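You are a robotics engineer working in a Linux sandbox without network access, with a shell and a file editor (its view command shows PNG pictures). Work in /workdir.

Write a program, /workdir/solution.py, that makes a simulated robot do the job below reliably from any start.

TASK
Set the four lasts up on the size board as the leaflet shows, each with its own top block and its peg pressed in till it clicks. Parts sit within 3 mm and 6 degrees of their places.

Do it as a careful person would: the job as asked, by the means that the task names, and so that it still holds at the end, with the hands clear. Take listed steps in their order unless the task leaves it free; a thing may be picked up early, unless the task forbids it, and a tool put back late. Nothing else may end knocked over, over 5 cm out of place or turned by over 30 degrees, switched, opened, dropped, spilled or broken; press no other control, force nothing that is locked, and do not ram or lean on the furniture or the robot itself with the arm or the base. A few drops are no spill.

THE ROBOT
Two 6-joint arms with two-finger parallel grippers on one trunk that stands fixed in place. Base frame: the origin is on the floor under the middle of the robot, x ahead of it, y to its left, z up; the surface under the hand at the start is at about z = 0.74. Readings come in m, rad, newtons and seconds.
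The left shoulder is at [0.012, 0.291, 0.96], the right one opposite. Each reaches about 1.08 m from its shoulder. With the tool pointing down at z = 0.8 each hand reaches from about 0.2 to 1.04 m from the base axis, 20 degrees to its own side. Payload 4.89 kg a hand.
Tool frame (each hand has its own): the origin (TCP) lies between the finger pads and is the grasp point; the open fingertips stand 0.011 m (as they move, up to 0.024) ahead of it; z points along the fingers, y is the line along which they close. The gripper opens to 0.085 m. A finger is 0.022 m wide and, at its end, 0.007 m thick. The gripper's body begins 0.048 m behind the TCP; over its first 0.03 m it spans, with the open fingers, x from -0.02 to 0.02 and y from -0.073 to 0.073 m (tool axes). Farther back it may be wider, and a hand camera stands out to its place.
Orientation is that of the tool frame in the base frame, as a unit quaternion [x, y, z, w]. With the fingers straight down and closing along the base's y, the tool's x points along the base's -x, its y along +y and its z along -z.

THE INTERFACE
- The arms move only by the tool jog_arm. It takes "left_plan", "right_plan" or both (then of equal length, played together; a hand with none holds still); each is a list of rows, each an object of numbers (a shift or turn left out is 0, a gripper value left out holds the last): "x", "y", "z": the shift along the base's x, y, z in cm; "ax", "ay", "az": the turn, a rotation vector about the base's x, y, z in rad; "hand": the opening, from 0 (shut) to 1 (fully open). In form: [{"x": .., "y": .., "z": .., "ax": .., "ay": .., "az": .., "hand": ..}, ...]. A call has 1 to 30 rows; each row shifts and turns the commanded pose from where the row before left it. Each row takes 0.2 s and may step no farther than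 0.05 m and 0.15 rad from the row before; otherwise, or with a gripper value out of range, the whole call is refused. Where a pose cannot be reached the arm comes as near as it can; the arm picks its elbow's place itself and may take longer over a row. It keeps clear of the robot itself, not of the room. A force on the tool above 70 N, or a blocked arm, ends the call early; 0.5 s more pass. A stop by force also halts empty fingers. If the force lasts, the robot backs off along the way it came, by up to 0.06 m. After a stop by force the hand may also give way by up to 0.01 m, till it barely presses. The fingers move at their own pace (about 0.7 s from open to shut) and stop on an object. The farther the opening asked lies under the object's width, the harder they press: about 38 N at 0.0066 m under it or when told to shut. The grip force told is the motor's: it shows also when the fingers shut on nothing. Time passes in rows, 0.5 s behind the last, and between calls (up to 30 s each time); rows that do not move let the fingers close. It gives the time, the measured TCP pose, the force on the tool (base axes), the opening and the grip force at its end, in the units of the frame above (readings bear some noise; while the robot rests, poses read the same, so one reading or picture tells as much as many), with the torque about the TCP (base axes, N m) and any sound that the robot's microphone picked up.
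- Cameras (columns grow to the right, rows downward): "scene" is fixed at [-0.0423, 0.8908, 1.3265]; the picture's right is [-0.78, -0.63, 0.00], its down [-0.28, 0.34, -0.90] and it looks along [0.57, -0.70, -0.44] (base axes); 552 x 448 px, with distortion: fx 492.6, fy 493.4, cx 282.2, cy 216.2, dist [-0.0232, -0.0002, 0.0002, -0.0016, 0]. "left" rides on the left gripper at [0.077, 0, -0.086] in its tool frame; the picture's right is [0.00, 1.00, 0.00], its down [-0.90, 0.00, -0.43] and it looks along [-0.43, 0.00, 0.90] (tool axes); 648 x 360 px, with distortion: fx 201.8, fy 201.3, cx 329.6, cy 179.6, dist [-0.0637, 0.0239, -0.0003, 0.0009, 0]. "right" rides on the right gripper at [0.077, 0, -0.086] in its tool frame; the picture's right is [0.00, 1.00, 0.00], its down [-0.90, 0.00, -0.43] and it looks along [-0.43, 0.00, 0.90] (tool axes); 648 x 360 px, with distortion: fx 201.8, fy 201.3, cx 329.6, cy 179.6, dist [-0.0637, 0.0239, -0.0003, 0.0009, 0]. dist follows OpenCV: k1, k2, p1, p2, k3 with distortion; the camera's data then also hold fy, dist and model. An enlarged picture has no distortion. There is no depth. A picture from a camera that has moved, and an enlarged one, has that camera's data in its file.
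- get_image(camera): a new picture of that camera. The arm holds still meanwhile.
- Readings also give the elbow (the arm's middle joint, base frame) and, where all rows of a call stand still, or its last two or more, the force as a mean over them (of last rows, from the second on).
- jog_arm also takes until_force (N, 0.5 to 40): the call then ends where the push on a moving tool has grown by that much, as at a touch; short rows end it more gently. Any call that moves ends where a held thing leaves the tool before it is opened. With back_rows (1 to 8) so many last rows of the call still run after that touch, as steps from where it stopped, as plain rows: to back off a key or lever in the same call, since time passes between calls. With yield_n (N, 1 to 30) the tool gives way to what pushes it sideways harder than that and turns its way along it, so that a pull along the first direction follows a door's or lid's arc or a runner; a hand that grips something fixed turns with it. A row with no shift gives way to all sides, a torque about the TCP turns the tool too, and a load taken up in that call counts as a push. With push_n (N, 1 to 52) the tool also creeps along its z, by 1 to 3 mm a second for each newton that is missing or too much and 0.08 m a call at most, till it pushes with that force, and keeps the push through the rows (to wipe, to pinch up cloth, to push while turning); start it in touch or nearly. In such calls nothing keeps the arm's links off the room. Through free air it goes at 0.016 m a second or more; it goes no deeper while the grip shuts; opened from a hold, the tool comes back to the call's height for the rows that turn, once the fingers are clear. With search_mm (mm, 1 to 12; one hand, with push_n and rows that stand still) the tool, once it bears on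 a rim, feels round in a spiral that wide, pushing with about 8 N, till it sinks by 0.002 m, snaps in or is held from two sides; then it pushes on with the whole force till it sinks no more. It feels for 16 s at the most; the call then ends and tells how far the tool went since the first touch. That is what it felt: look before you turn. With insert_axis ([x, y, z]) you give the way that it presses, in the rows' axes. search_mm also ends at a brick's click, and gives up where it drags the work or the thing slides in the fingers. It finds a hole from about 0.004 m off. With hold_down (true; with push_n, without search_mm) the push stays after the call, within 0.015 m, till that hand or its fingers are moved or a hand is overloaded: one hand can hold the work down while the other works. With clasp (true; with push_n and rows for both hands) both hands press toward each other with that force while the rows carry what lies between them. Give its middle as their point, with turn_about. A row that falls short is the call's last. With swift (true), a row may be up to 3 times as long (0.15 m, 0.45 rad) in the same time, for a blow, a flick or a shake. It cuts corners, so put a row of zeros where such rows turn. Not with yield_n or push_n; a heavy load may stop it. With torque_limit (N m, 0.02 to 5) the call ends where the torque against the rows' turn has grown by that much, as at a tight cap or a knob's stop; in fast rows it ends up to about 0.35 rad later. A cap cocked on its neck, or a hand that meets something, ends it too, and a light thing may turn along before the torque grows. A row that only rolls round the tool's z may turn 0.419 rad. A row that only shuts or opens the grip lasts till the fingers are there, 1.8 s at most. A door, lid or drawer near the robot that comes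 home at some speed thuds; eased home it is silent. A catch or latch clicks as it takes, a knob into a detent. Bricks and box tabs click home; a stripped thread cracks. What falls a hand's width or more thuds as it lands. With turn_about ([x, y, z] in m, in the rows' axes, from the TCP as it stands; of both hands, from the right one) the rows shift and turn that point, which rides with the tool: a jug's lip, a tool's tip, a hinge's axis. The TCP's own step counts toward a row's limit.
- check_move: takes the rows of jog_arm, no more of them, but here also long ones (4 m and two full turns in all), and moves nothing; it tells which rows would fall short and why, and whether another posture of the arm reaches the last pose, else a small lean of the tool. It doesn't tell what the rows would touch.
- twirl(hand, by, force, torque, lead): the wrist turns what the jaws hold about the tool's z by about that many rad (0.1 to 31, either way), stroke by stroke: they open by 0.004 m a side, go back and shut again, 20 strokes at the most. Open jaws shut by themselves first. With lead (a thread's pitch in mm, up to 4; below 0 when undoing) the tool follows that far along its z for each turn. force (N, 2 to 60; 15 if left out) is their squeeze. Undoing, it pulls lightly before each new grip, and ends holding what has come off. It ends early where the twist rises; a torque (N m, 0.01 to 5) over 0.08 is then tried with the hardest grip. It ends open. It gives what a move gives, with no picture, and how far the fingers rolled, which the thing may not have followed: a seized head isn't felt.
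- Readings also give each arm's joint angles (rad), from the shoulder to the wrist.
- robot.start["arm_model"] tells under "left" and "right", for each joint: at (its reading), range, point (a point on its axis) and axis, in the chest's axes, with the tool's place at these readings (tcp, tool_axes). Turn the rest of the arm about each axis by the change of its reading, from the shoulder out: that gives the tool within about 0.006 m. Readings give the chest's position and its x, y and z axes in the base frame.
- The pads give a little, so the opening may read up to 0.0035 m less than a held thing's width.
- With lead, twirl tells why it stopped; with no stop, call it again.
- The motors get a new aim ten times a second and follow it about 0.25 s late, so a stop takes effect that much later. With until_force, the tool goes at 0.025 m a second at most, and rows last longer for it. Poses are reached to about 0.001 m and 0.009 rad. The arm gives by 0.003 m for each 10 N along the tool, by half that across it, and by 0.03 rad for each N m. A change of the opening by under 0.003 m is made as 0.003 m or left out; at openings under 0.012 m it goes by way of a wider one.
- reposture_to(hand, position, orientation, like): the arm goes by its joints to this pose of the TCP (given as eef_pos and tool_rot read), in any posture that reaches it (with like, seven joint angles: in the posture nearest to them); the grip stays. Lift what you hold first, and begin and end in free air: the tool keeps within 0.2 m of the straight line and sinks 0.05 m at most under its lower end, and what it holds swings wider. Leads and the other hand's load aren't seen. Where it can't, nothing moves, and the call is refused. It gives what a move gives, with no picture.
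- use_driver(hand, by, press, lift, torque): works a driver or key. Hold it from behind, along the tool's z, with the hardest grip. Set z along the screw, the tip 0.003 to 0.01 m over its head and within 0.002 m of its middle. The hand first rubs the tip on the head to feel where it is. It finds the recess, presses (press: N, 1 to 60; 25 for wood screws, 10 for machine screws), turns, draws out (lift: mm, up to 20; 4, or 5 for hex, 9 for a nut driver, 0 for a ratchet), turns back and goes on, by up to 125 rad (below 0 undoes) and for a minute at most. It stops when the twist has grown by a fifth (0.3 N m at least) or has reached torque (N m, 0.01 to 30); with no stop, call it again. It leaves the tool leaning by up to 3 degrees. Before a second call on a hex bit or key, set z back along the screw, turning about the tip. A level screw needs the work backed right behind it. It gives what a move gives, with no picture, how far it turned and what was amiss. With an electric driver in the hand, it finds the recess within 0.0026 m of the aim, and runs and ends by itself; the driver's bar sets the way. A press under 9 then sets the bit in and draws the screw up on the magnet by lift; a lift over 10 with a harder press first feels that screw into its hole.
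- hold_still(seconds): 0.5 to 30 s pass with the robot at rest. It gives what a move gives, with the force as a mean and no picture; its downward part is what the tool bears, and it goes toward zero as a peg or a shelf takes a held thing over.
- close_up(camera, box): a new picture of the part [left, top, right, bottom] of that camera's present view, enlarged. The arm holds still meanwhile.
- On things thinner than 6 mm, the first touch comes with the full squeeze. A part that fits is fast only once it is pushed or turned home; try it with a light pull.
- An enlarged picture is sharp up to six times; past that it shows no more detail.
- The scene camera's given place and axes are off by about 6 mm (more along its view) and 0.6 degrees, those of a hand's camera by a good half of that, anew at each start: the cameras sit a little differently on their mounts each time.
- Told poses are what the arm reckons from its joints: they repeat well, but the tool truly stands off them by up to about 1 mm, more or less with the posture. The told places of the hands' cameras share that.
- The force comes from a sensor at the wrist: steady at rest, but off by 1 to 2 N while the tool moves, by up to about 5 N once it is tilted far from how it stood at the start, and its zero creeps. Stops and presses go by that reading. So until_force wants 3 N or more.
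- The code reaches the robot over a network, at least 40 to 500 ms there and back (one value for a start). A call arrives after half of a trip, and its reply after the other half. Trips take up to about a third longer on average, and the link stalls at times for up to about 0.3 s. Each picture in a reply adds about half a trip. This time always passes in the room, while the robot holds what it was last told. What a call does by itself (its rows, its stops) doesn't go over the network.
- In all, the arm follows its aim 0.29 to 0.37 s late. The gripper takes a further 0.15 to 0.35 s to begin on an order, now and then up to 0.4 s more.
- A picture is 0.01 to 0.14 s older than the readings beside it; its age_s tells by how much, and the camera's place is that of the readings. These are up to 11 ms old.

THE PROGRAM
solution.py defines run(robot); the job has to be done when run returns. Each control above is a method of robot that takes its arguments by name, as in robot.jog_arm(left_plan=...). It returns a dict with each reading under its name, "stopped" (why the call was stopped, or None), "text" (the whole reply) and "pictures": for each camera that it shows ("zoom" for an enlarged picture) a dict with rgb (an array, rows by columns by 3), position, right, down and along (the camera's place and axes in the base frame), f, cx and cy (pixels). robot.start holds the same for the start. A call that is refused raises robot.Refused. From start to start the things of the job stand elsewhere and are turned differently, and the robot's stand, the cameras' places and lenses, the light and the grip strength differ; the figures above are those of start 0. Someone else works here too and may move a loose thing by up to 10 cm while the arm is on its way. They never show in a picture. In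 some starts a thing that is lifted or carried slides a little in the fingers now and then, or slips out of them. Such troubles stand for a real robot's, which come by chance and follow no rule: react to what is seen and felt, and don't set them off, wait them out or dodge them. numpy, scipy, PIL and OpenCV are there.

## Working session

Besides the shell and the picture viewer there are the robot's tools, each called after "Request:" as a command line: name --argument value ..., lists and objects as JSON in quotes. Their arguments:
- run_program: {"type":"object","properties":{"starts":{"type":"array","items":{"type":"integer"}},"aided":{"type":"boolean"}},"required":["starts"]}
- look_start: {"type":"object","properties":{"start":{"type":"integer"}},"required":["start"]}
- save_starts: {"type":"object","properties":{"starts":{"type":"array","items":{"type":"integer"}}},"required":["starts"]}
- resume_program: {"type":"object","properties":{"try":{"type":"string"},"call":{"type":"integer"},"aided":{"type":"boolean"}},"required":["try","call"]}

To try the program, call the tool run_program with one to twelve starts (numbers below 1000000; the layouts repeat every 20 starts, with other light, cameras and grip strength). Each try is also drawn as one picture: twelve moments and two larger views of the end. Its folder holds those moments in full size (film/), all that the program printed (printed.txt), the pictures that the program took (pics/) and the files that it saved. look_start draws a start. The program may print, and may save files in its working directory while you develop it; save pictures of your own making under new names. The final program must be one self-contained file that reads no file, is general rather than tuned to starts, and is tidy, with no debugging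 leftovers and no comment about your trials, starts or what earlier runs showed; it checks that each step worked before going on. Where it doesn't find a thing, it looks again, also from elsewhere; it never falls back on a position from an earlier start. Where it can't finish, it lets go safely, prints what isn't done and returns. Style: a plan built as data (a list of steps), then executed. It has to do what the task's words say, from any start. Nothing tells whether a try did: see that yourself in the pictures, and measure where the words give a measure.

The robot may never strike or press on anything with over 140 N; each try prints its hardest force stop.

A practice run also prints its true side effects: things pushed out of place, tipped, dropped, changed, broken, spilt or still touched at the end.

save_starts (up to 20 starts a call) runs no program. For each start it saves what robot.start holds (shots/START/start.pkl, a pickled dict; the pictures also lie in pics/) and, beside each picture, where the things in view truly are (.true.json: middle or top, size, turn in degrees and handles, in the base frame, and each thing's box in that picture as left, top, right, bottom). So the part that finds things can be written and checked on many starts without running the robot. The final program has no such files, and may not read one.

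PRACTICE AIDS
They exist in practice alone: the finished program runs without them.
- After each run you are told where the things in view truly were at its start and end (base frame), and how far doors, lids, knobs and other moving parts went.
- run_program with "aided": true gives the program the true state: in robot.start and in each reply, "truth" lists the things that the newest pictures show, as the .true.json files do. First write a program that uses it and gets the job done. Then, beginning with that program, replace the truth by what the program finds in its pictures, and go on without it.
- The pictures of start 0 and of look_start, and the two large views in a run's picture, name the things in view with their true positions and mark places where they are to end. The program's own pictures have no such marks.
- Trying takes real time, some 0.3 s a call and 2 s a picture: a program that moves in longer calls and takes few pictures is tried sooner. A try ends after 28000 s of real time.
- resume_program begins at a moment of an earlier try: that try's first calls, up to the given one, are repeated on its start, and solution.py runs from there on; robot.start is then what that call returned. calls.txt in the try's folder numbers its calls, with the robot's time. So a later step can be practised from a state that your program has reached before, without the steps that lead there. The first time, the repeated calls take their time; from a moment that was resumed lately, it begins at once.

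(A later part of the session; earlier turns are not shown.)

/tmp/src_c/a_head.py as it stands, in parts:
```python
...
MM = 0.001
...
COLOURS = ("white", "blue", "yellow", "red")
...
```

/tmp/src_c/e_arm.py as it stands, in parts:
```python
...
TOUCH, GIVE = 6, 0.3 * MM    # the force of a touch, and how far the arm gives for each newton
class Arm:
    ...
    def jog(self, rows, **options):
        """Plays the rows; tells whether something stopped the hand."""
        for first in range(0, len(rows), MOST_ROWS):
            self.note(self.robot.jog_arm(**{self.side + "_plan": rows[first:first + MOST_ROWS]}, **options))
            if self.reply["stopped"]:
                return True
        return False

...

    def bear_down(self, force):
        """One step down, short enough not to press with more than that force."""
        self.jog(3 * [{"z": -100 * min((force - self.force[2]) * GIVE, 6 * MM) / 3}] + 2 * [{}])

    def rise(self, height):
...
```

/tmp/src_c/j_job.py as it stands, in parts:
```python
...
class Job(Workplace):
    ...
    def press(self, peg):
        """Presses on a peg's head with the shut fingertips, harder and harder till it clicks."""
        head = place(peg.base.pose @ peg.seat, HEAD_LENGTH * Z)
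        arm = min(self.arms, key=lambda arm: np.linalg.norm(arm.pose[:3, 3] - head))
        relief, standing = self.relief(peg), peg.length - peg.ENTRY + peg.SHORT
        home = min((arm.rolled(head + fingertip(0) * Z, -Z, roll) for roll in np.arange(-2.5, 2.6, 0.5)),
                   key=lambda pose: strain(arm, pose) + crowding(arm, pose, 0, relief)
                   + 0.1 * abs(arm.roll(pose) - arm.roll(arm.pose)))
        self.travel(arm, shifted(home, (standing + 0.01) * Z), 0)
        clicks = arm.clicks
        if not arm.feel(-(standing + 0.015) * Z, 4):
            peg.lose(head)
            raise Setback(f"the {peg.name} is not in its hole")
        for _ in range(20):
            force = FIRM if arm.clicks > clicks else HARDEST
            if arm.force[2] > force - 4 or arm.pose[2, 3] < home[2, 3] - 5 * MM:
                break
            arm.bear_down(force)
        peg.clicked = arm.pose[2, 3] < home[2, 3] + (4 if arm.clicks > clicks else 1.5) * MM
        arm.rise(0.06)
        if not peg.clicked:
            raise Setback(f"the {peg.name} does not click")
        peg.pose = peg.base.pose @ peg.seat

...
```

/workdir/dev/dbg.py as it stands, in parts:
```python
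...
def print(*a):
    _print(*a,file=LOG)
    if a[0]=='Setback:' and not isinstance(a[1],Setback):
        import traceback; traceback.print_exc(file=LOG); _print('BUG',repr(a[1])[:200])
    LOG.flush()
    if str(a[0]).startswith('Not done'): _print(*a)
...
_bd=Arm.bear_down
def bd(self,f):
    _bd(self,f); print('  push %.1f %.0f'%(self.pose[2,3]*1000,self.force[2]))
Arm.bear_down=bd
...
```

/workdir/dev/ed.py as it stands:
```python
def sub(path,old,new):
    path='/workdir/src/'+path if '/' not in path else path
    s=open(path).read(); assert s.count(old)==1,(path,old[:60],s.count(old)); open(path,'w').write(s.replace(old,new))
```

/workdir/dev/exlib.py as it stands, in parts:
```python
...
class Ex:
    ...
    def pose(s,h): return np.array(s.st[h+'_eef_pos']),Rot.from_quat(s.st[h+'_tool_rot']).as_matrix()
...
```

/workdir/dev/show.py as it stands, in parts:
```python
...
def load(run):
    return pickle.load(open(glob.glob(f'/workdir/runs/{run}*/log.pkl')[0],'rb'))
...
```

```bash
cd /workdir && cat > solution.py <<'EOF'
import numpy as np
def run(robot):
    r=robot.start
    def show(t,r):
        print(t,(np.array(r['left_eef_pos'])*1000).round(1),np.round(r['left_tool_rot'],3),r.get('left_mean force',r['left_contact_force']),r['left_wrist_torque'],r['stopped'] and r['stopped'][:20],r['text'].partition('heard:')[2][:10])
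    show('s',r)
    print(r['text'][:600])
    r=robot.jog_arm(left_plan=[{'z':-0.5}]*13,until_force=4); show('feel',r)
    for i in range(12):
        f=r.get('left_mean force',r['left_contact_force'])[2]
        r=robot.jog_arm(left_plan=3*[{'z':-100*min((54-f)*0.0003,0.006)/3}]+2*[{}]); show('push',r)
        if 'snap' in r['text']: break
    r=robot.jog_arm(left_plan=[{'z':2}]*3+[{}]); show('up',r)
    r=robot.close_up(camera='left',box=[0,0,648,360])
    print([ (t['name'],t['centre']) for t in r['truth'] if 'red' in t['name']])
EOF
sed -n 342,348p runs/028_start105/calls.txt
```

```text
342 673.1 s close_up
343 674.6 s jog_arm
344 675.9 s jog_arm
345 678.8 s jog_arm
346 680.7 s jog_arm
347 682.4 s jog_arm
348 684.1 s jog_arm
```

Request:
resume_program --try "028_start105" --call 344 --aided true

```text
start 105: the program ran to its end; ended at 702 s after 15 calls; force stops 0; side effects: none; picture: runs/029_start105/film.png
truly, at the start (base frame, m): red-toed last middle [0.43, -0.347, 0.77], turned -92.0 degrees; red-striped top block middle [0.616, 0.572, 0.758], turned -84.0 degrees; yellow-toed last middle [0.531, 0.327, 0.773], turned -1.0 degrees; yellow-striped top block middle [0.726, -0.395, 0.759], turned -76.0 degrees; blue-toed last middle [0.556, -0.203, 0.775], turned -6.0 degrees; blue-striped top block middle [0.744, 0.348, 0.761], turned 44.0 degrees; white-toed last middle [0.468, 0.487, 0.778], turned 119.0 degrees; white-striped top block middle [0.555, -0.484, 0.762], turned -48.0 degrees; locking peg middle [0.656, 0.317, 0.746], turned -145.0 degrees; locking peg middle [0.695, -0.145, 0.746], turned -168.0 degrees; locking peg middle [0.589, -0.393, 0.778], turned -90.0 degrees; locking peg middle [0.645, 0.473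, 0.78], turned -90.0 degrees; last leaflet middle [0.869, 0.053, 0.873], turned -93.0 degrees
truly, at the end (base frame, m): red-toed last middle [0.577, 0.172, 0.78], turned 0.0 degrees; red-striped top block middle [0.572, 0.173, 0.792], turned -1.0 degrees; yellow-toed last middle [0.581, 0.086, 0.783], turned 0.0 degrees; yellow-striped top block middle [0.576, 0.088, 0.796], turned 0.0 degrees; blue-toed last middle [0.588, -0.002, 0.785], turned 1.0 degrees; blue-striped top block middle [0.582, 0.0, 0.8], turned 1.0 degrees; white-toed last middle [0.595, -0.092, 0.788], turned 0.0 degrees; white-striped top block middle [0.588, -0.09, 0.803], turned 0.0 degrees; locking peg middle [0.56, 0.175, 0.823], turned 165.0 degrees; locking peg middle [0.561, 0.089, 0.799], turned -95.0 degrees; locking peg middle [0.566, 0.0, 0.802], turned 150.0 degrees; locking peg middle [0.571, -0.09, 0.806], turned -140.0 degrees; last leaflet middle [0.869, 0.053, 0.873], turned -93.0 degrees
s [537.9 172.3 917.4] [-0.062  0.924  0.016  0.377] [-0.69, 1.28, 1.41] [-0.18, 0.12, -0.1] None 
t: 675.9
left_eef_pos: [0.5379, 0.1723, 0.9174]
left_tool_rot: [-0.062, 0.924, 0.016, 0.377]
left_contact_force: [-0.5, 1.3, 1.5]
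left_mean force: [-0.69, 1.28, 1.41]
left_wrist_torque: [-0.18, 0.12, -0.1]
left_opening: 0.0
left_finger_force: 32.1
left_joint angles: [0.375, 0.284, 0.0, 2.349, 3.348, 1.901, 0.384]
left_elbow: [0.1692, 0.3702, 1.368]
right_eef_pos: [0.33, -0.55, 1.0801]
right_tool_rot: [0.001, 1.0, 0.002, 0.001]
right_contact_force: [0.3, -0.3, 0.5]
right_mean force: [0.22, -0.25, 0.25]
right_wrist_torque: [0.05, 0.05, 0.0]
right_opening: 0.0
right_finger_force: 32.0
right_joint
feel [537.5 172.  861.4] [-0.062  0.924  0.015  0.377] [-0.8, 1.3, 1.7] [-0.19, 0.11, -0.09] stopped in row 13 (l 
push [537.  172.  855.8] [-0.062  0.924  0.016  0.377] [-1.67, 1.49, 2.82] [-0.21, 0.21, -0.09] None 
push [536.4 172.  852. ] [-0.061  0.923  0.015  0.379] [-5.06, 1.22, 5.4] [-0.18, 0.07, -0.09] None 
push [537.8 172.5 844. ] [-0.061  0.924  0.015  0.377] [-0.95, 1.4, 1.78] [-0.2, 0.09, -0.1] None 
push [537.5 172.7 837.6] [-0.061  0.924  0.015  0.377] [-1.26, 1.53, 2.47] [-0.21, 0.17, -0.11] None 
push [536.8 171.3 834.8] [-0.061  0.923  0.015  0.379] [-3.22, 0.58, 8.32] [-0.18, 0.13, -0.12] None 
push [536.6 171.2 834.6] [-0.061  0.921  0.015  0.383] [-4.61, 3.22, 23.17] [-0.11, 0.03, -0.15] None 
push [536.3 171.2 834.4] [-0.061  0.919  0.014  0.389] [-4.87, 4.78, 37.81] [-0.04, -0.11, -0.13] None 
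push [536.  171.6 834.5] [-0.062  0.917  0.014  0.394] [-5.12, 5.84, 49.27] [-0.01, -0.21, -0.21] None 
push [536.  171.6 834.4] [-0.062  0.917  0.014  0.395] [-4.94, 6.04, 51.92] [-0.02, -0.25, -0.14] None 
push [535.9 171.6 834.4] [-0.063  0.916  0.014  0.396] [-4.92, 6.13, 54.27] [0.0, -0.27, -0.18] None 
push [535.9 171.6 834.4] [-0.063  0.916  0.014  0.396] [-4.95, 6.14, 54.28] [0.0, -0.28, -0.11] None 
push [535.9 171.6 834.4] [-0.063  0.916  0.014  0.396] [-4.93, 6.12, 54.28] [0.01, -0.26, -0.23] None 
up [537.4 172.  872.8] [-0.062  0.924  0.016  0.377] [-0.6, 1.4, 1.5] [-0.19, 0.11, -0.11] None 
[('red-toed last', [0.577, 0.172, 0.78]), ('red-striped top block', [0.572, 0.173, 0.792])]
```

```bash
cd /workdir && cat > solution.py <<'EOF'
import numpy as np
def run(robot):
    r=robot.start
    def show(t,r):
        print(t,(np.array(r['left_eef_pos'])*1000).round(1),np.round(r['left_tool_rot'],3),r.get('left_mean force',r['left_contact_force']),r['left_wrist_torque'],r['stopped'] and r['stopped'][:20],r['text'].partition('heard:')[2][:10])
    show('s',r)
    if abs(r['left_tool_rot'][3])>0.05 or abs(r['left_eef_pos'][0]-0.56)>0.006: return
    if r['left_eef_pos'][2]>0.882:
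        r=robot.jog_arm(left_plan=[{'z':-0.5}]*8,until_force=4); show('feel',r)
    for i in range(9):
        f=r.get('left_mean force',r['left_contact_force'])[2]
        r=robot.jog_arm(left_plan=3*[{'z':-100*min((54-f)*0.0003,0.006)/3}]+2*[{}]); show('push',r)
        if 'snap' in r['text']: break
    r=robot.jog_arm(left_plan=[{'z':2}]*3+[{}]); show('up',r)
EOF
diff -rq src /tmp/src_c; ls runs | tail -2
```

```text
028_start109
029_start105
```

Request:
resume_program --try "028_start105" --call 346 --aided true

```text
start 105: the program ran to its end; ended at 693 s after 7 calls; force stops 0; side effects: none; picture: runs/030_start105/film.png
truly, at the start (base frame, m): red-toed last middle [0.43, -0.347, 0.77], turned -92.0 degrees; red-striped top block middle [0.616, 0.572, 0.758], turned -84.0 degrees; yellow-toed last middle [0.531, 0.327, 0.773], turned -1.0 degrees; yellow-striped top block middle [0.726, -0.395, 0.759], turned -76.0 degrees; blue-toed last middle [0.556, -0.203, 0.775], turned -6.0 degrees; blue-striped top block middle [0.744, 0.348, 0.761], turned 44.0 degrees; white-toed last middle [0.468, 0.487, 0.778], turned 119.0 degrees; white-striped top block middle [0.555, -0.484, 0.762], turned -48.0 degrees; locking peg middle [0.656, 0.317, 0.746], turned -145.0 degrees; locking peg middle [0.695, -0.145, 0.746], turned -168.0 degrees; locking peg middle [0.589, -0.393, 0.778], turned -90.0 degrees; locking peg middle [0.645, 0.473, 0.78], turned -90.0 degrees; last leaflet middle [0.869, 0.053, 0.873], turned -93.0 degrees
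truly, at the end (base frame, m): red-toed last middle [0.577, 0.171, 0.78], turned 0.0 degrees; red-striped top block middle [0.571, 0.173, 0.792], turned 1.0 degrees; yellow-toed last middle [0.581, 0.086, 0.783], turned 0.0 degrees; yellow-striped top block middle [0.576, 0.088, 0.796], turned 0.0 degrees; blue-toed last middle [0.588, -0.002, 0.785], turned 1.0 degrees; blue-striped top block middle [0.582, 0.0, 0.8], turned 1.0 degrees; white-toed last middle [0.595, -0.092, 0.788], turned 0.0 degrees; white-striped top block middle [0.588, -0.09, 0.803], turned 0.0 degrees; locking peg middle [0.558, 0.173, 0.795], turned 170.0 degrees; locking peg middle [0.561, 0.089, 0.799], turned -95.0 degrees; locking peg middle [0.566, 0.0, 0.802], turned 150.0 degrees; locking peg middle [0.571, -0.09, 0.806], turned -140.0 degrees; last leaflet middle [0.869, 0.053, 0.873], turned -93.0 degrees
s [555.9 172.7 876.7] [-0.139  0.99   0.001  0.003] [0.1, 0.1, -0.5] [-0.02, 0.02, -0.01] stopped in row 6 (le 
push [555.  172.4 873.4] [-0.139  0.99   0.001  0.003] [-0.12, 0.29, 4.97] [0.0, 0.01, 0.01] None 
push [555.6 172.8 870.3] [-0.139  0.99   0.002  0.004] [-1.34, 0.59, 10.14] [0.02, 0.01, 0.0] None 
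push [555.5 172.5 865.4] [-0.139  0.99   0.001  0.003] [-2.49, 1.1, 17.0] [0.0, 0.08, 0.01] None 
push [554.5 172.8 860.1] [-0.139  0.99   0.001  0.002] [-4.88, 1.18, 17.57] [0.06, 0.15, -0.01] None 
push [555.3 172.6 856.5] [-0.139  0.99   0.001  0.002] [-5.43, 1.85, 21.87] [0.09, 0.16, 0.01] None 
push [554.8 172.7 849.7] [-0.139  0.99   0.     0.002] [-4.99, 1.46, 21.41] [0.04, 0.15, 0.01] None  snap
up [555.2 173.1 901.3] [-0.139  0.99   0.     0.002] [0.2, 0.1, -0.4] [-0.03, 0.04, -0.02] None
```

```bash
cd /workdir && cat > dev/drift.py <<'EOF'
import sys,glob
sys.path.insert(0,'/workdir/dev')
from show import *
for pre in sys.argv[1:]:
  for d in sorted(glob.glob('/workdir/runs/%s_start*'%pre)):
    name=d.split('/')[-1]
    try: L=load(name)
    except Exception as e: continue
    out=[]
    for ci,c in enumerate(COLOURS):
        seq=[]
        for r in L:
            for t in r['truth'] or []:
                if t['name'].startswith(c+'-toed') and r['fitted'][2+ci]:
                    seq.append((sum(r['fitted'][10:]),t['centre'][0]))
        nom=[0.0195,0.013,0.0065,0][ci]
        f=lambda x:((x-nom-0.025+0.025)%0.05-0.025)*1000
        before=[x for n,x in seq if n==0]
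        out.append('%4.1f>%4.1f'%(f(before[-1]) if before else 9,f(seq[-1][1]) if seq else 9))
    print(name,' | '.join(out))
EOF
python3 dev/drift.py 026 027 028; grep -n "pocket" src/b2_table.py src/b3_parts.py src/f_things.py | head -20
```

```text
026_start90 -0.5>-0.5 |  1.0>-0.0 | -0.5>-0.5 |  1.0>-0.0
026_start91  0.5> 0.5 |  1.0> 1.0 |  1.5> 1.5 |  0.0>-1.0
026_start92 -0.5>-0.5 | -0.0>-0.0 | -0.5>-0.5 |  1.0>-0.0
026_start93  0.5>-0.5 | -1.0>-0.0 | -0.5>-0.5 |  1.0> 0.0
026_start94  0.5> 0.5 | -0.0>-0.0 |  0.5>-0.5 |  1.0>-0.0
026_start95 -0.5>-0.5 | -1.0>-1.0 | -0.5>-0.5 |  0.0>-1.0
026_start96 -0.5>-0.5 |  1.0> 1.0 | -0.5>-0.5 |  1.0>-0.0
026_start97  0.5> 0.5 |  1.0>-0.0 | -0.5>-0.5 |  1.0>-1.0
026_start98 -0.5>-0.5 | -1.0>-1.0 |  0.5>-0.5 | -0.0>-0.0
026_start99  0.5> 0.5 | -1.0>-0.0 |  0.5> 0.5 |  1.0> 1.0
027_start85  0.5> 0.5 | -1.0>-1.0 |  0.5> 0.5 |  1.0>-1.0
027_start86 -0.5>-0.5 | -1.0>-1.0 | -0.5>-0.5 |  1.0>-0.0
027_start87 -0.5>-0.5 | -0.0>-0.0 | -0.5>-0.5 |  1.0>-0.0
027_start88  1.5> 0.5 | -0.0>-0.0 |  0.5> 0.5 |  0.0>-1.0
027_start89  0.5>-0.5 | -0.0>-0.0 |  0.5> 0.5 | -1.0>-1.0
027_start93 -0.5>-0.5 | -1.0>-1.0 | -0.5>-0.5 |  1.0> 0.0
027_start95 -0.5>-0.5 | -1.0>-1.0 | -0.5>-0.5 |  0.0>-1.0
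027_start99  0.5>-0.5 | -0.0>-0.0 |  0.5>-0.5 |  1.0>-0.0
028_start100  0.5> 0.5 | -1.0>-0.0 | -0.5>-0.5 | -0.0>-0.0
028_start101 -0.5>-0.5 | -1.0>-1.0 | -0.5>-0.5 |  1.0>-0.0
028_start102 -0.5>-0.5 | -1.0>-1.0 |  0.5> 0.5 |  1.0> 1.0
028_start103  0.5> 0.5 | -0.0>-0.0 |  0.5> 0.5 | -0.0>-1.0
028_start104 -0.5>-0.5 | -1.0>-1.0 | -0.5>-0.5 |  1.0>-0.0
028_start105  0.5> 0.5 | -0.0>-0.0 |  0.5>-0.5 | -0.0> 2.0
028_start106 -0.5>-0.5 | -0.0>-0.0 |  0.5> 0.5 |  1.0>-1.0
028_start107 -0.5>-0.5 | -0.0>-0.0 |  0.5> 0.5 |  1.0> 2.0
028_start108 -0.5>-0.5 | -0.0>-0.0 |  0.5> 0.5 |  1.0> 0.0
028_start109  0.5> 0.5 | -0.0>-0.0 |  0.5> 0.5 | -0.0>-0.0
src/b3_parts.py:85:def pocket_pose(colour):
src/b3_parts.py:101:        marks.append((place(pocket_pose(colour), np.vstack([rim, rim[:1]])), Z, "light"))
```

```bash
cd /workdir && cat > solution.py <<'EOF'
import numpy as np
def run(robot):
    r=robot.start
    def F(r): return np.array(r.get('left_mean force',r['left_contact_force']))
    def show(t,r):
        print(t,(np.array(r['left_eef_pos'])*1000).round(1),F(r),r['text'].partition('heard:')[2][:10])
    show('s',r); zero=F(r)
    for i in range(9):
        f=F(r); side=(f-zero)*0.03/3
        r=robot.jog_arm(left_plan=3*[{'x':side[0],'y':side[1],'z':-100*min((54-f[2])*0.0003,0.006)/3}]+2*[{}]); show('push',r)
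        if 'snap' in r['text']: break
    r=robot.jog_arm(left_plan=[{'z':2}]*3+[{}]); show('up',r)
EOF
```

```text
(no output)
```

Request:
resume_program --try "028_start105" --call 346 --aided true

```text
start 105: the program ran to its end; ended at 693 s after 7 calls; force stops 0; side effects: none; picture: runs/031_start105/film.png
truly, at the start (base frame, m): red-toed last middle [0.43, -0.347, 0.77], turned -92.0 degrees; red-striped top block middle [0.616, 0.572, 0.758], turned -84.0 degrees; yellow-toed last middle [0.531, 0.327, 0.773], turned -1.0 degrees; yellow-striped top block middle [0.726, -0.395, 0.759], turned -76.0 degrees; blue-toed last middle [0.556, -0.203, 0.775], turned -6.0 degrees; blue-striped top block middle [0.744, 0.348, 0.761], turned 44.0 degrees; white-toed last middle [0.468, 0.487, 0.778], turned 119.0 degrees; white-striped top block middle [0.555, -0.484, 0.762], turned -48.0 degrees; locking peg middle [0.656, 0.317, 0.746], turned -145.0 degrees; locking peg middle [0.695, -0.145, 0.746], turned -168.0 degrees; locking peg middle [0.589, -0.393, 0.778], turned -90.0 degrees; locking peg middle [0.645, 0.473, 0.78], turned -90.0 degrees; last leaflet middle [0.869, 0.053, 0.873], turned -93.0 degrees
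truly, at the end (base frame, m): red-toed last middle [0.575, 0.172, 0.78], turned 0.0 degrees; red-striped top block middle [0.57, 0.173, 0.792], turned 1.0 degrees; yellow-toed last middle [0.581, 0.086, 0.783], turned 0.0 degrees; yellow-striped top block middle [0.576, 0.088, 0.796], turned 0.0 degrees; blue-toed last middle [0.588, -0.002, 0.785], turned 1.0 degrees; blue-striped top block middle [0.582, 0.0, 0.8], turned 1.0 degrees; white-toed last middle [0.595, -0.092, 0.788], turned 0.0 degrees; white-striped top block middle [0.588, -0.09, 0.803], turned 0.0 degrees; locking peg middle [0.556, 0.174, 0.795], turned 170.0 degrees; locking peg middle [0.561, 0.089, 0.799], turned -95.0 degrees; locking peg middle [0.566, 0.0, 0.802], turned 150.0 degrees; locking peg middle [0.571, -0.09, 0.806], turned -140.0 degrees; last leaflet middle [0.869, 0.053, 0.873], turned -93.0 degrees
s [555.9 172.7 876.7] [ 0.1  0.1 -0.5] 
push [555.  172.4 873.4] [-0.12  0.29  4.97] 
push [555.6 172.8 870.3] [-1.34  0.59 10.14] 
push [555.6 172.6 867.8] [-2.18  1.5  19.16] 
push [554.2 173.3 860. ] [-4.26  0.85 16.66] 
push [553.7 173.2 853.3] [-2.97  0.91 14.67] 
push [552.4 173.4 849.6] [-4.89  1.87 20.29]  snap
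up [551.8 173.4 901.1] [ 0.1  0.2 -0.4]
```

```bash
cd /workdir && python3 - <<'EOF'
import sys
sys.path.insert(0,'dev')
from ed import sub
sub('src/e_arm.py','''    def bear_down(self, force):
        """One step down, short enough not to press with more than that force."""
        self.jog(3 * [{"z": -100 * min((force - self.force[2]) * GIVE, 6 * MM) / 3}] + 2 * [{}])
''','''    def bear_down(self, force, idle):
        """One step down, short enough not to press with more than that force. The hand gives way to what
        pushes it sideways; idle is the force that it reads in free air."""
        step = np.r_[np.clip(0.8 * GIVE * (self.force - idle)[:2], -1.5 * MM, 1.5 * MM),
                     -min((force - self.force[2]) * GIVE, 6 * MM)]
        self.jog(3 * [dict(zip("xyz", (100 * step / 3).tolist()))] + 2 * [{}])
''')
sub('src/j_job.py','''        clicks = arm.clicks
''','''        clicks, idle = arm.clicks, arm.force
''')
sub('src/j_job.py','arm.bear_down(force)','arm.bear_down(force, idle)')
sub('dev/dbg.py','''def bd(self,f):
    _bd(self,f); print('  push %.1f %.0f'%(self.pose[2,3]*1000,self.force[2]))''','''def bd(self,f,idle):
    _bd(self,f,idle); print('  push',(self.pose[:3,3]*1000).round(1),(self.force-idle).round(1))''')
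EOF
python3 dev/build.py dev/dbg.py && python3 -c "import ast;ast.parse(open('solution.py').read())" && echo ok
```

```text
ok
```

Request:
run_program --starts '[110,111,112,113,114,115,116,117,118,119]' --aided true

```text
start 110: the program ran to its end; ended at 844 s after 413 calls; force stops 0; side effects: none; picture: runs/032_start110/film.png
truly, at the start (base frame, m): red-toed last middle [0.714, -0.201, 0.77], turned 33.0 degrees; red-striped top block middle [0.702, 0.359, 0.758], turned -82.0 degrees; yellow-toed last middle [0.949, 0.45, 0.773], turned -39.0 degrees; yellow-striped top block middle [0.999, -0.156, 0.759], turned 87.0 degrees; blue-toed last middle [0.871, -0.251, 0.775], turned -87.0 degrees; blue-striped top block middle [0.786, 0.43, 0.761], turned 128.0 degrees; white-toed last middle [0.501, 0.348, 0.778], turned 146.0 degrees; white-striped top block middle [0.662, -0.379, 0.762], turned -159.0 degrees; locking peg middle [0.619, 0.621, 0.746], turned -169.0 degrees; locking peg middle [0.664, -0.1, 0.746], turned -132.0 degrees; locking peg middle [0.739, -0.343, 0.778], turned -90.0 degrees; locking peg middle [0.795, 0.523, 0.78], turned -90.0 degrees; last leaflet middle [0.99, 0.127, 0.873], turned -91.0 degrees
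truly, at the end (base frame, m): red-toed last middle [0.726, 0.221, 0.78], turned 1.0 degrees; red-striped top block middle [0.721, 0.222, 0.792], turned 0.0 degrees; yellow-toed last middle [0.732, 0.136, 0.783], turned 0.0 degrees; yellow-striped top block middle [0.726, 0.137, 0.796], turned 0.0 degrees; blue-toed last middle [0.739, 0.048, 0.785], turned 1.0 degrees; blue-striped top block middle [0.732, 0.05, 0.8], turned 1.0 degrees; white-toed last middle [0.744, -0.042, 0.788], turned 0.0 degrees; white-striped top block middle [0.737, -0.04, 0.803], turned 0.0 degrees; locking peg middle [0.707, 0.223, 0.795], turned -162.0 degrees; locking peg middle [0.712, 0.138, 0.798], turned -106.0 degrees; locking peg middle [0.717, 0.05, 0.802], turned -172.0 degrees; locking peg middle [0.72, -0.04, 0.806], turned -168.0 degrees

start 111: the program ran to its end; ended at 856 s after 417 calls; force stops 0; side effects: none; picture: runs/032_start111/film.png
truly, at the start (base frame, m): red-toed last middle [0.464, -0.224, 0.77], turned -146.0 degrees; red-striped top block middle [0.891, 0.43, 0.758], turned -9.0 degrees; yellow-toed last middle [0.607, 0.332, 0.773], turned 162.0 degrees; yellow-striped top block middle [0.607, -0.377, 0.759], turned 121.0 degrees; blue-toed last middle [0.876, -0.216, 0.775], turned -32.0 degrees; blue-striped top block middle [0.884, 0.514, 0.761], turned -39.0 degrees; white-toed last middle [0.684, 0.446, 0.778], turned -1.0 degrees; white-striped top block middle [0.862, -0.359, 0.762], turned 19.0 degrees; locking peg middle [0.74, 0.619, 0.746], turned 31.0 degrees; locking peg middle [0.582, -0.26, 0.746], turned -177.0 degrees; locking peg middle [0.689, -0.343, 0.778], turned -90.0 degrees; locking peg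 middle [0.745, 0.523, 0.78], turned -90.0 degrees; last leaflet middle [0.926, 0.106, 0.873], turned -91.0 degrees
truly, at the end (base frame, m): red-toed last middle [0.676, 0.221, 0.78], turned 0.0 degrees; red-striped top block middle [0.67, 0.222, 0.792], turned 0.0 degrees; yellow-toed last middle [0.681, 0.136, 0.783], turned 0.0 degrees; yellow-striped top block middle [0.675, 0.137, 0.796], turned 1.0 degrees; blue-toed last middle [0.688, 0.048, 0.785], turned 0.0 degrees; blue-striped top block middle [0.682, 0.049, 0.8], turned 0.0 degrees; white-toed last middle [0.695, -0.042, 0.788], turned 0.0 degrees; white-striped top block middle [0.688, -0.04, 0.803], turned 0.0 degrees; locking peg middle [0.657, 0.223, 0.795], turned 177.0 degrees; locking peg middle [0.661, 0.138, 0.798], turned -120.0 degrees; locking peg middle [0.666, 0.05, 0.802], turned -65.0 degrees; locking peg middle [0.671, -0.04, 0.806], turned 139.0 degrees

start 112: the program ran to its end; ended at 1160 s after 574 calls; force stops 0; side effects: none; picture: runs/032_start112/film.png
truly, at the start (base frame, m): red-toed last middle [0.448, -0.351, 0.77], turned -84.0 degrees; red-striped top block middle [0.628, 0.398, 0.758], turned -96.0 degrees; yellow-toed last middle [0.588, 0.275, 0.773], turned 1.0 degrees; yellow-striped top block middle [0.642, -0.194, 0.759], turned -153.0 degrees; blue-toed last middle [0.488, -0.2, 0.775], turned 173.0 degrees; blue-striped top block middle [0.891, 0.299, 0.761], turned 1.0 degrees; white-toed last middle [0.383, 0.394, 0.778], turned 122.0 degrees; white-striped top block middle [0.825, -0.345, 0.762], turned -44.0 degrees; locking peg middle [0.61, 0.512, 0.746], turned -104.0 degrees; locking peg middle [0.75, -0.438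, 0.746], turned -80.0 degrees; locking peg middle [0.589, -0.393, 0.778], turned -90.0 degrees; locking peg middle [0.645, 0.473, 0.78], turned -90.0 degrees; last leaflet middle [0.844, 0.038, 0.873], turned -92.0 degrees
truly, at the end (base frame, m): red-toed last middle [0.575, 0.172, 0.78], turned 0.0 degrees; red-striped top block middle [0.57, 0.173, 0.792], turned 0.0 degrees; yellow-toed last middle [0.581, 0.087, 0.783], turned 0.0 degrees; yellow-striped top block middle [0.575, 0.088, 0.796], turned 0.0 degrees; blue-toed last middle [0.588, -0.002, 0.785], turned 0.0 degrees; blue-striped top block middle [0.582, -0.001, 0.8], turned 0.0 degrees; white-toed last middle [0.594, -0.092, 0.788], turned 0.0 degrees; white-striped top block middle [0.587, -0.09, 0.803], turned 0.0 degrees; locking peg middle [0.556, 0.174, 0.795], turned 174.0 degrees; locking peg middle [0.56, 0.089, 0.798], turned -99.0 degrees; locking peg middle [0.566, 0.0, 0.802], turned -138.0 degrees; locking peg middle [0.57, -0.089, 0.806], turned 148.0 degrees

start 113: the program ran to its end; ended at 778 s after 380 calls; force stops 0; side effects: none; picture: runs/032_start113/film.png
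truly, at the start (base frame, m): red-toed last middle [0.469, -0.311, 0.77], turned 26.0 degrees; red-striped top block middle [0.829, 0.588, 0.758], turned -169.0 degrees; yellow-toed last middle [0.686, 0.327, 0.773], turned -2.0 degrees; yellow-striped top block middle [0.952, -0.239, 0.759], turned 62.0 degrees; blue-toed last middle [0.667, -0.162, 0.775], turned -16.0 degrees; blue-striped top block middle [0.826, 0.039, 0.761], turned -80.0 degrees; white-toed last middle [0.587, 0.445, 0.778], turned -8.0 degrees; white-striped top block middle [0.82, -0.196, 0.762], turned -115.0 degrees; locking peg middle [0.816, 0.511, 0.746], turned 110.0 degrees; locking peg middle [0.814, -0.282, 0.746], turned 158.0 degrees; locking peg middle [0.689, -0.343, 0.778], turned -90.0 degrees; locking peg middle [0.745, 0.523, 0.78], turned -90.0 degrees
truly, at the end (base frame, m): red-toed last middle [0.675, 0.221, 0.78], turned 0.0 degrees; red-striped top block middle [0.67, 0.222, 0.792], turned 0.0 degrees; yellow-toed last middle [0.681, 0.136, 0.783], turned 0.0 degrees; yellow-striped top block middle [0.675, 0.137, 0.796], turned 0.0 degrees; blue-toed last middle [0.688, 0.048, 0.785], turned 0.0 degrees; blue-striped top block middle [0.682, 0.049, 0.8], turned 0.0 degrees; white-toed last middle [0.695, -0.042, 0.788], turned 0.0 degrees; white-striped top block middle [0.688, -0.041, 0.803], turned 0.0 degrees; locking peg middle [0.657, 0.223, 0.795], turned -160.0 degrees; locking peg middle [0.661, 0.138, 0.798], turned -63.0 degrees; locking peg middle [0.666, 0.05, 0.802], turned -162.0 degrees; locking peg middle [0.671, -0.04, 0.806], turned 123.0 degrees

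start 114: the program ran to its end; ended at 956 s after 387 calls; force stops 0; side effects: none; picture: runs/032_start114/film.png
truly, at the start (base frame, m): red-toed last middle [0.531, -0.367, 0.77], turned 3.0 degrees; red-striped top block middle [0.71, 0.533, 0.758], turned 113.0 degrees; yellow-toed last middle [0.583, 0.227, 0.773], turned 17.0 degrees; yellow-striped top block middle [0.497, -0.503, 0.759], turned 141.0 degrees; blue-toed last middle [0.507, -0.265, 0.775], turned 171.0 degrees; blue-striped top block middle [0.824, 0.408, 0.761], turned -41.0 degrees; white-toed last middle [0.542, 0.35, 0.778], turned -5.0 degrees; white-striped top block middle [0.835, -0.269, 0.762], turned -30.0 degrees; locking peg middle [0.551, 0.443, 0.746], turned -2.0 degrees; locking peg middle [0.793, -0.49, 0.746], turned 27.0 degrees; locking peg middle [0.589, -0.443, 0.778], turned -90.0 degrees; locking peg middle [0.645, 0.423, 0.78], turned -90.0 degrees; last leaflet middle [0.851, 0.007, 0.873], turned -82.0 degrees
truly, at the end (base frame, m): red-toed last middle [0.575, 0.121, 0.78], turned 0.0 degrees; red-striped top block middle [0.57, 0.123, 0.792], turned 0.0 degrees; yellow-toed last middle [0.582, 0.037, 0.783], turned 1.0 degrees; yellow-striped top block middle [0.576, 0.038, 0.796], turned 1.0 degrees; blue-toed last middle [0.588, -0.052, 0.785], turned 0.0 degrees; blue-striped top block middle [0.581, -0.05, 0.8], turned 0.0 degrees; white-toed last middle [0.595, -0.142, 0.788], turned 0.0 degrees; white-striped top block middle [0.588, -0.14, 0.803], turned 0.0 degrees; locking peg middle [0.557, 0.123, 0.795], turned -162.0 degrees; locking peg middle [0.562, 0.039, 0.799], turned -79.0 degrees; locking peg middle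 [0.566, -0.049, 0.802], turned -115.0 degrees; locking peg middle [0.571, -0.139, 0.806], turned 44.0 degrees

start 115: the program ran to its end; ended at 794 s after 372 calls; force stops 0; side effects: none; picture: runs/032_start115/film.png
truly, at the start (base frame, m): red-toed last middle [0.559, -0.325, 0.77], turned -10.0 degrees; red-striped top block middle [0.666, 0.27, 0.758], turned 137.0 degrees; yellow-toed last middle [0.748, 0.566, 0.773], turned 15.0 degrees; yellow-striped top block middle [0.749, -0.33, 0.759], turned 12.0 degrees; blue-toed last middle [0.736, -0.2, 0.775], turned 7.0 degrees; blue-striped top block middle [0.768, 0.293, 0.761], turned -177.0 degrees; white-toed last middle [0.512, 0.308, 0.778], turned -153.0 degrees; white-striped top block middle [0.807, -0.485, 0.762], turned -154.0 degrees; locking peg middle [0.849, 0.301, 0.746], turned -25.0 degrees; locking peg middle [0.602, -0.48, 0.746], turned -143.0 degrees; locking peg middle [0.689, -0.393, 0.778], turned -90.0 degrees; locking peg middle [0.745, 0.473, 0.78], turned -90.0 degrees
truly, at the end (base frame, m): red-toed last middle [0.675, 0.172, 0.78], turned 0.0 degrees; red-striped top block middle [0.669, 0.173, 0.792], turned 0.0 degrees; yellow-toed last middle [0.682, 0.086, 0.783], turned 0.0 degrees; yellow-striped top block middle [0.676, 0.087, 0.796], turned 2.0 degrees; blue-toed last middle [0.688, -0.001, 0.785], turned 0.0 degrees; blue-striped top block middle [0.681, 0.001, 0.8], turned 0.0 degrees; white-toed last middle [0.695, -0.091, 0.788], turned 0.0 degrees; white-striped top block middle [0.688, -0.09, 0.803], turned 1.0 degrees; locking peg middle [0.656, 0.174, 0.795], turned -164.0 degrees; locking peg middle [0.662, 0.088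, 0.798], turned -102.0 degrees; locking peg middle [0.666, 0.001, 0.802], turned 56.0 degrees; locking peg middle [0.671, -0.09, 0.806], turned 175.0 degrees

start 116: the program ran to its end; ended at 809 s after 398 calls; force stops 0; side effects: none; picture: runs/032_start116/film.png
truly, at the start (base frame, m): red-toed last middle [0.59, -0.535, 0.77], turned -144.0 degrees; red-striped top block middle [0.89, 0.342, 0.758], turned 128.0 degrees; yellow-toed last middle [0.585, 0.234, 0.773], turned 2.0 degrees; yellow-striped top block middle [0.909, -0.393, 0.759], turned -57.0 degrees; blue-toed last middle [0.407, -0.238, 0.775], turned -164.0 degrees; blue-striped top block middle [0.795, 0.434, 0.761], turned 8.0 degrees; white-toed last middle [0.646, 0.339, 0.778], turned -7.0 degrees; white-striped top block middle [0.846, -0.306, 0.762], turned 4.0 degrees; locking peg middle [0.76, 0.199, 0.746], turned -94.0 degrees; locking peg middle [0.653, -0.385, 0.746], turned -78.0 degrees; locking peg middle [0.639, -0.443, 0.778], turned -90.0 degrees; locking peg middle [0.695, 0.423, 0.78], turned -90.0 degrees; last leaflet middle [0.922, -0.003, 0.873], turned -92.0 degrees
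truly, at the end (base frame, m): red-toed last middle [0.626, 0.122, 0.78], turned 0.0 degrees; red-striped top block middle [0.621, 0.122, 0.792], turned 0.0 degrees; yellow-toed last middle [0.631, 0.037, 0.783], turned 0.0 degrees; yellow-striped top block middle [0.625, 0.038, 0.796], turned 0.0 degrees; blue-toed last middle [0.638, -0.051, 0.785], turned 0.0 degrees; blue-striped top block middle [0.632, -0.05, 0.8], turned 0.0 degrees; white-toed last middle [0.645, -0.141, 0.788], turned 0.0 degrees; white-striped top block middle [0.638, -0.14, 0.803], turned 1.0 degrees; locking peg middle [0.607, 0.124, 0.795], turned 175.0 degrees; locking peg middle [0.611, 0.039, 0.798], turned 161.0 degrees; locking peg middle [0.616, -0.049, 0.802], turned 31.0 degrees; locking peg middle [0.621, -0.139, 0.806], turned 147.0 degrees

start 117: the program ran to its end; ended at 737 s after 361 calls; force stops 0; side effects: none; picture: runs/032_start117/film.png
truly, at the start (base frame, m): red-toed last middle [0.504, -0.352, 0.77], turned 2.0 degrees; red-striped top block middle [0.595, 0.269, 0.758], turned 162.0 degrees; yellow-toed last middle [0.453, 0.298, 0.773], turned -110.0 degrees; yellow-striped top block middle [0.663, -0.346, 0.759], turned -161.0 degrees; blue-toed last middle [0.534, -0.252, 0.775], turned -178.0 degrees; blue-striped top block middle [0.844, 0.267, 0.761], turned -93.0 degrees; white-toed last middle [0.816, 0.399, 0.778], turned 1.0 degrees; white-striped top block middle [0.772, -0.339, 0.762], turned 108.0 degrees; locking peg middle [0.699, 0.269, 0.746], turned -105.0 degrees; locking peg middle [0.707, -0.454, 0.746], turned -33.0 degrees; locking peg middle [0.589, -0.443, 0.778], turned -90.0 degrees; locking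 peg middle [0.645, 0.423, 0.78], turned -90.0 degrees; last leaflet middle [0.853, -0.01, 0.873], turned -96.0 degrees
truly, at the end (base frame, m): red-toed last middle [0.575, 0.122, 0.78], turned 1.0 degrees; red-striped top block middle [0.569, 0.123, 0.792], turned 1.0 degrees; yellow-toed last middle [0.581, 0.036, 0.783], turned 0.0 degrees; yellow-striped top block middle [0.575, 0.037, 0.796], turned -1.0 degrees; blue-toed last middle [0.589, -0.052, 0.785], turned 0.0 degrees; blue-striped top block middle [0.582, -0.051, 0.8], turned 1.0 degrees; white-toed last middle [0.595, -0.142, 0.788], turned 0.0 degrees; white-striped top block middle [0.588, -0.14, 0.803], turned 0.0 degrees; locking peg middle [0.556, 0.123, 0.795], turned 177.0 degrees; locking peg middle [0.561, 0.038, 0.798], turned -80.0 degrees; locking peg middle [0.567, -0.05, 0.802], turned 16.0 degrees; locking peg middle [0.571, -0.14, 0.806], turned 162.0 degrees

start 118: the program ran to its end; ended at 738 s after 379 calls; force stops 0; side effects: none; picture: runs/032_start118/film.png
truly, at the start (base frame, m): red-toed last middle [0.485, -0.201, 0.77], turned -3.0 degrees; red-striped top block middle [0.728, 0.202, 0.758], turned 109.0 degrees; yellow-toed last middle [0.523, 0.289, 0.773], turned 175.0 degrees; yellow-striped top block middle [0.7, -0.257, 0.759], turned 125.0 degrees; blue-toed last middle [0.578, -0.492, 0.775], turned -156.0 degrees; blue-striped top block middle [0.692, 0.292, 0.761], turned -109.0 degrees; white-toed last middle [0.468, 0.465, 0.778], turned 120.0 degrees; white-striped top block middle [0.837, -0.282, 0.762], turned -54.0 degrees; locking peg middle [0.819, 0.425, 0.746], turned -134.0 degrees; locking peg middle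 [0.46, -0.354, 0.746], turned -152.0 degrees; locking peg middle [0.589, -0.393, 0.778], turned -90.0 degrees; locking peg middle [0.645, 0.473, 0.78], turned -90.0 degrees; last leaflet middle [0.875, 0.056, 0.873], turned -89.0 degrees
truly, at the end (base frame, m): red-toed last middle [0.576, 0.172, 0.78], turned 0.0 degrees; red-striped top block middle [0.57, 0.173, 0.792], turned 0.0 degrees; yellow-toed last middle [0.581, 0.086, 0.783], turned 0.0 degrees; yellow-striped top block middle [0.575, 0.087, 0.796], turned 0.0 degrees; blue-toed last middle [0.588, -0.002, 0.785], turned 1.0 degrees; blue-striped top block middle [0.581, -0.001, 0.8], turned 0.0 degrees; white-toed last middle [0.595, -0.091, 0.788], turned 0.0 degrees; white-striped top block middle [0.589, -0.09, 0.803], turned 0.0 degrees; locking peg middle [0.557, 0.173, 0.795], turned 177.0 degrees; locking peg middle [0.561, 0.089, 0.799], turned -98.0 degrees; locking peg middle [0.566, 0.0, 0.802], turned 18.0 degrees; locking peg middle [0.572, -0.089, 0.806], turned -101.0 degrees

start 119: the program ran to its end; ended at 872 s after 408 calls; force stops 0; side effects: none; picture: runs/032_start119/film.png
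truly, at the start (base frame, m): red-toed last middle [0.82, -0.554, 0.77], turned -41.0 degrees; red-striped top block middle [0.735, 0.302, 0.758], turned 125.0 degrees; yellow-toed last middle [0.702, 0.194, 0.773], turned 8.0 degrees; yellow-striped top block middle [0.742, -0.4, 0.759], turned 115.0 degrees; blue-toed last middle [0.677, -0.288, 0.775], turned -18.0 degrees; blue-striped top block middle [0.516, 0.243, 0.761], turned 175.0 degrees; white-toed last middle [0.649, 0.465, 0.778], turned -19.0 degrees; white-striped top block middle [0.9, -0.329, 0.762], turned -57.0 degrees; locking peg middle [0.827, 0.241, 0.746], turned 3.0 degrees; locking peg middle [0.509, -0.377, 0.746], turned -40.0 degrees; locking peg middle [0.639, -0.493, 0.778], turned -90.0 degrees; locking peg middle [0.695, 0.373, 0.78], turned -90.0 degrees; last leaflet middle [0.926, -0.06, 0.873], turned -90.0 degrees
truly, at the end (base frame, m): red-toed last middle [0.625, 0.073, 0.78], turned 0.0 degrees; red-striped top block middle [0.62, 0.074, 0.792], turned -1.0 degrees; yellow-toed last middle [0.631, -0.014, 0.783], turned 0.0 degrees; yellow-striped top block middle [0.625, -0.012, 0.796], turned 0.0 degrees; blue-toed last middle [0.637, -0.101, 0.785], turned 0.0 degrees; blue-striped top block middle [0.631, -0.1, 0.8], turned 0.0 degrees; white-toed last middle [0.644, -0.192, 0.788], turned 0.0 degrees; white-striped top block middle [0.638, -0.191, 0.803], turned 0.0 degrees; locking peg middle [0.606, 0.075, 0.795], turned 175.0 degrees; locking peg middle [0.611, -0.012, 0.798], turned 140.0 degrees; locking peg middle [0.615, -0.099, 0.802], turned -13.0 degrees; locking peg middle [0.62, -0.19, 0.806], turned -170.0 degrees
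```

```bash
cd /workdir && cp -r src /tmp/src_d && python3 dev/drift.py 032; python3 dev/story.py 032 | cut -c1-170 | head -90; grep -h -B1 -A0 SOUND runs/032_start11[0-3]/dbg.txt | grep push | head -20
```

```text
032_start110 -0.5>-0.5 |  1.0> 1.0 |  0.5> 0.5 |  1.0> 1.0
032_start111  0.5> 0.5 | -0.0>-0.0 | -0.5>-0.5 |  1.0> 1.0
032_start112 -0.5>-0.5 | -0.0>-0.0 | -0.5>-0.5 | -0.0>-0.0
032_start113  0.5> 0.5 | -0.0>-0.0 |  0.5>-0.5 |  1.0> 0.0
032_start114  0.5> 0.5 | -0.0>-0.0 |  0.5> 0.5 |  1.0>-0.0
032_start115  0.5> 0.5 | -1.0>-0.0 |  0.5> 0.5 |  0.0> 0.0
032_start116  0.5> 0.5 | -0.0>-0.0 | -0.5>-0.5 |  1.0> 1.0
032_start117  0.5> 0.5 |  1.0> 1.0 | -0.5>-0.5 |  1.0>-0.0
032_start118  0.5> 0.5 | -0.0>-0.0 | -0.5>-0.5 |  1.0> 1.0
032_start119 -0.5>-0.5 | -0.0>-1.0 | -0.5>-0.5 | -0.0>-0.0
##### 032_start110
yellow block: [r c6.8 t31 t w33 @168] !the yellow block has shifted too far in the fingers down16 #51(0.51 0.14 0.755 up 0 0 1) #53(0.51 0.14 0.755 up 0 0 1) [l c1.4 t0 h
yellow peg: [r c9.8 t30 h w15 @307] down15 #77(0.67 -0.21 0.748 up -1 0.1 0.1) #79(0.67 -0.21 0.748 up -1 0.1 0.1) [r c0.7 t39 h w16 @330]
##### 032_start111
yellow last: [l c1.7 t0 h w50 @83] SLIP down55 down55 down55 #29(0.64 0.29 0.769 up -0.2 0 1) #31(0.64 0.29 0.768 up -0.2 0 1) [l c1.9 t25 h w50 @112]
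yellow block: [r c0.0 t0 t w33 @191] !the fingers missed the yellow block #54(0.52 -0.36 0.755 up 0 0 1) #56(0.52 -0.36 0.755 up 0 0 1) [r c0.9 t0 t w33 @208] SLIP #60(0.
##### 032_start112
white last: [l c0.0 t0 t w58 @46] SLIP #24(0.36 -0.01 0.762 up 0 0 1) #26(0.36 -0.01 0.762 up 0 0 1) [r c1.2 t0 h w58 @69] unseated#32(white last 0.82 2 0 -2.2 0 -0.4 -0.
white block: [r c0.5 t0 h w38 @166] miss15 miss14 miss14 !the white last is not to be seen in its place down15 #63(0.37 -0.11 0.757 up 0 0 1) #65(0.37 -0.11 0.757 up 0 0 
blue block: [l c2.2 t14 h w57 @346] down15 #105(0.51 0.34 0.756 up 0 0 1) #107(0.51 0.34 0.756 up 0 0 1) [l c0.6 t0 t w35 @369]
##### 032_start113
blue block: [l c5.7 t17 h w35 @146] slid#43(0.5 -1.9 -1.6 -8.2 -0.3 2.9)
red block: [l c0.0 t0 t w30 @186] down15 #54(0.81 0.39 0.753 up 0 0 1) #56(0.81 0.39 0.753 up 0 0 1) [l c1.1 t0 h w30 @211]
##### 032_start114
white last: [l c0.7 t0 h w58 @36] !the white last is not where it was #18(0.44 0.34 0.762 up 0 0 1) #20(0.44 0.34 0.762 up 0 0 1) [l c1.6 t0 h w58 @51]
white block: [r c2.2 t14 h w61 @139] down15 #44(0.72 -0.31 0.757 up 0 0 1) #46(0.72 -0.31 0.757 up 0 0 1) [r c0.5 t0 h w38 @162]
##### 032_start115
yellow last: [l c1.1 t14 h w50 @83] SLIP #29(0.51 0.51 0.759 up 0 0 1) #31(0.51 0.51 0.759 up 0 0 1) [l c1.4 t0 h w50 @104]
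##### 032_start116
blue last: [r c0.4 t14 t w54 @59] SLIP #24(0.39 -0.17 0.76 up 0 0 1) #26(0.39 -0.17 0.76 up 0 0 1) [r c1.3 t14 t w54 @82]
yellow last: [l c0.7 t0 h w50 @103] slid#35(-3.9 -0.5 1.3 0.4 -2.3 -0.9) slid#36(-3.7 0.3 0.8 0.5 -1.2 1.6)
red last: [r c0.0 t0 t w46 @124] SLIP #40(0.45 0.13 0.764 up 0.1 0 1) #42(0.45 0.13 0.764 up 0.1 0 1) [l c1.2 t5 h w46 @149]
yellow block: [r c0.9 t0 t w33 @208] slid#62(2.1 0.6 3.4 0.5 -1.1 -2)
##### 032_start117
##### 032_start118
red block: [l c3.0 t0 h w48 @189] down15 #56(0.71 0.34 0.753 up 0 0 1) #58(0.71 0.34 0.753 up 0 0 1) [l c1.7 t0 h w30 @214]
##### 032_start119
white last: [l c5.5 t0 t w28 @36] slid#18(2.1 -0.3 2.2 -0.1 -17.2 2.9) slid#19(1.1 -0.2 2.9 -0.1 -10.9 -0.3) slid#20(1.5 -0.1 1 -0.1 -7.5 -0.2)
red last: [r c0.7 t0 h w46 @105] SLIP #34(0.43 0.02 0.757 up 0 0 1) #36(0.43 0.02 0.757 up 0 0 1) [l c0.5 t0 t w46 @131]
blue block: [l c0.0 t0 t w35 @172] miss16 slid#52(0.9 0 -0.4 -0.1 -5.5 -0.3)
yellow block: [r c0.6 t0 t w33 @198] SLIP #57(0.70 -0.40 0.755 up 0 0 1) #59(0.70 -0.40 0.755 up 0 0 1) [r c1.5 t0 t w33 @219] slid#63(2.4 0.6 5.1 0.7 -2.1 -2.4)
  push [721.4 -41.3 870.6] [-1.2 -0.2 17.4]
  push [716.8  50.5 865.4] [-0.6 -0.  11.8]
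  push [713.1 138.7 855.6] [-0.4 -0.1 14.7]
  push [706.5 222.5 854.8] [-2.1  0.4 15.7]
  push [671.9 -39.6 868. ] [ 0.8  0.8 13.4]
  push [667.3  49.9 861.6] [-0.  -0.2 13.3]
  push [662.  137.3 860.3] [-0.4 -2.7 14.9]
  push [656.1 223.5 850.3] [-0.9 -0.7  9.4]
  push [571.  -92.5 869.2] [-1.   0.6 16.8]
  push [567.6   0.4 862.6] [-0.2 -0.3  9.2]
  push [560.6  88.4 856.2] [-0.6 -0.2  9.9]
  push [556.5 172.9 853.2] [ 0.   1.1 13.7]
  push [671.  -39.8 866.7] [-0.5  0.2 11.2]
  push [666.9  51.5 863.8] [-0.8 -0.2 16.1]
  push [660.7 137.2 861.1] [-1.1 -1.3 14.2]
  push [659.2 222.6 851. ] [ 2.5 -0.5 11.2]
```

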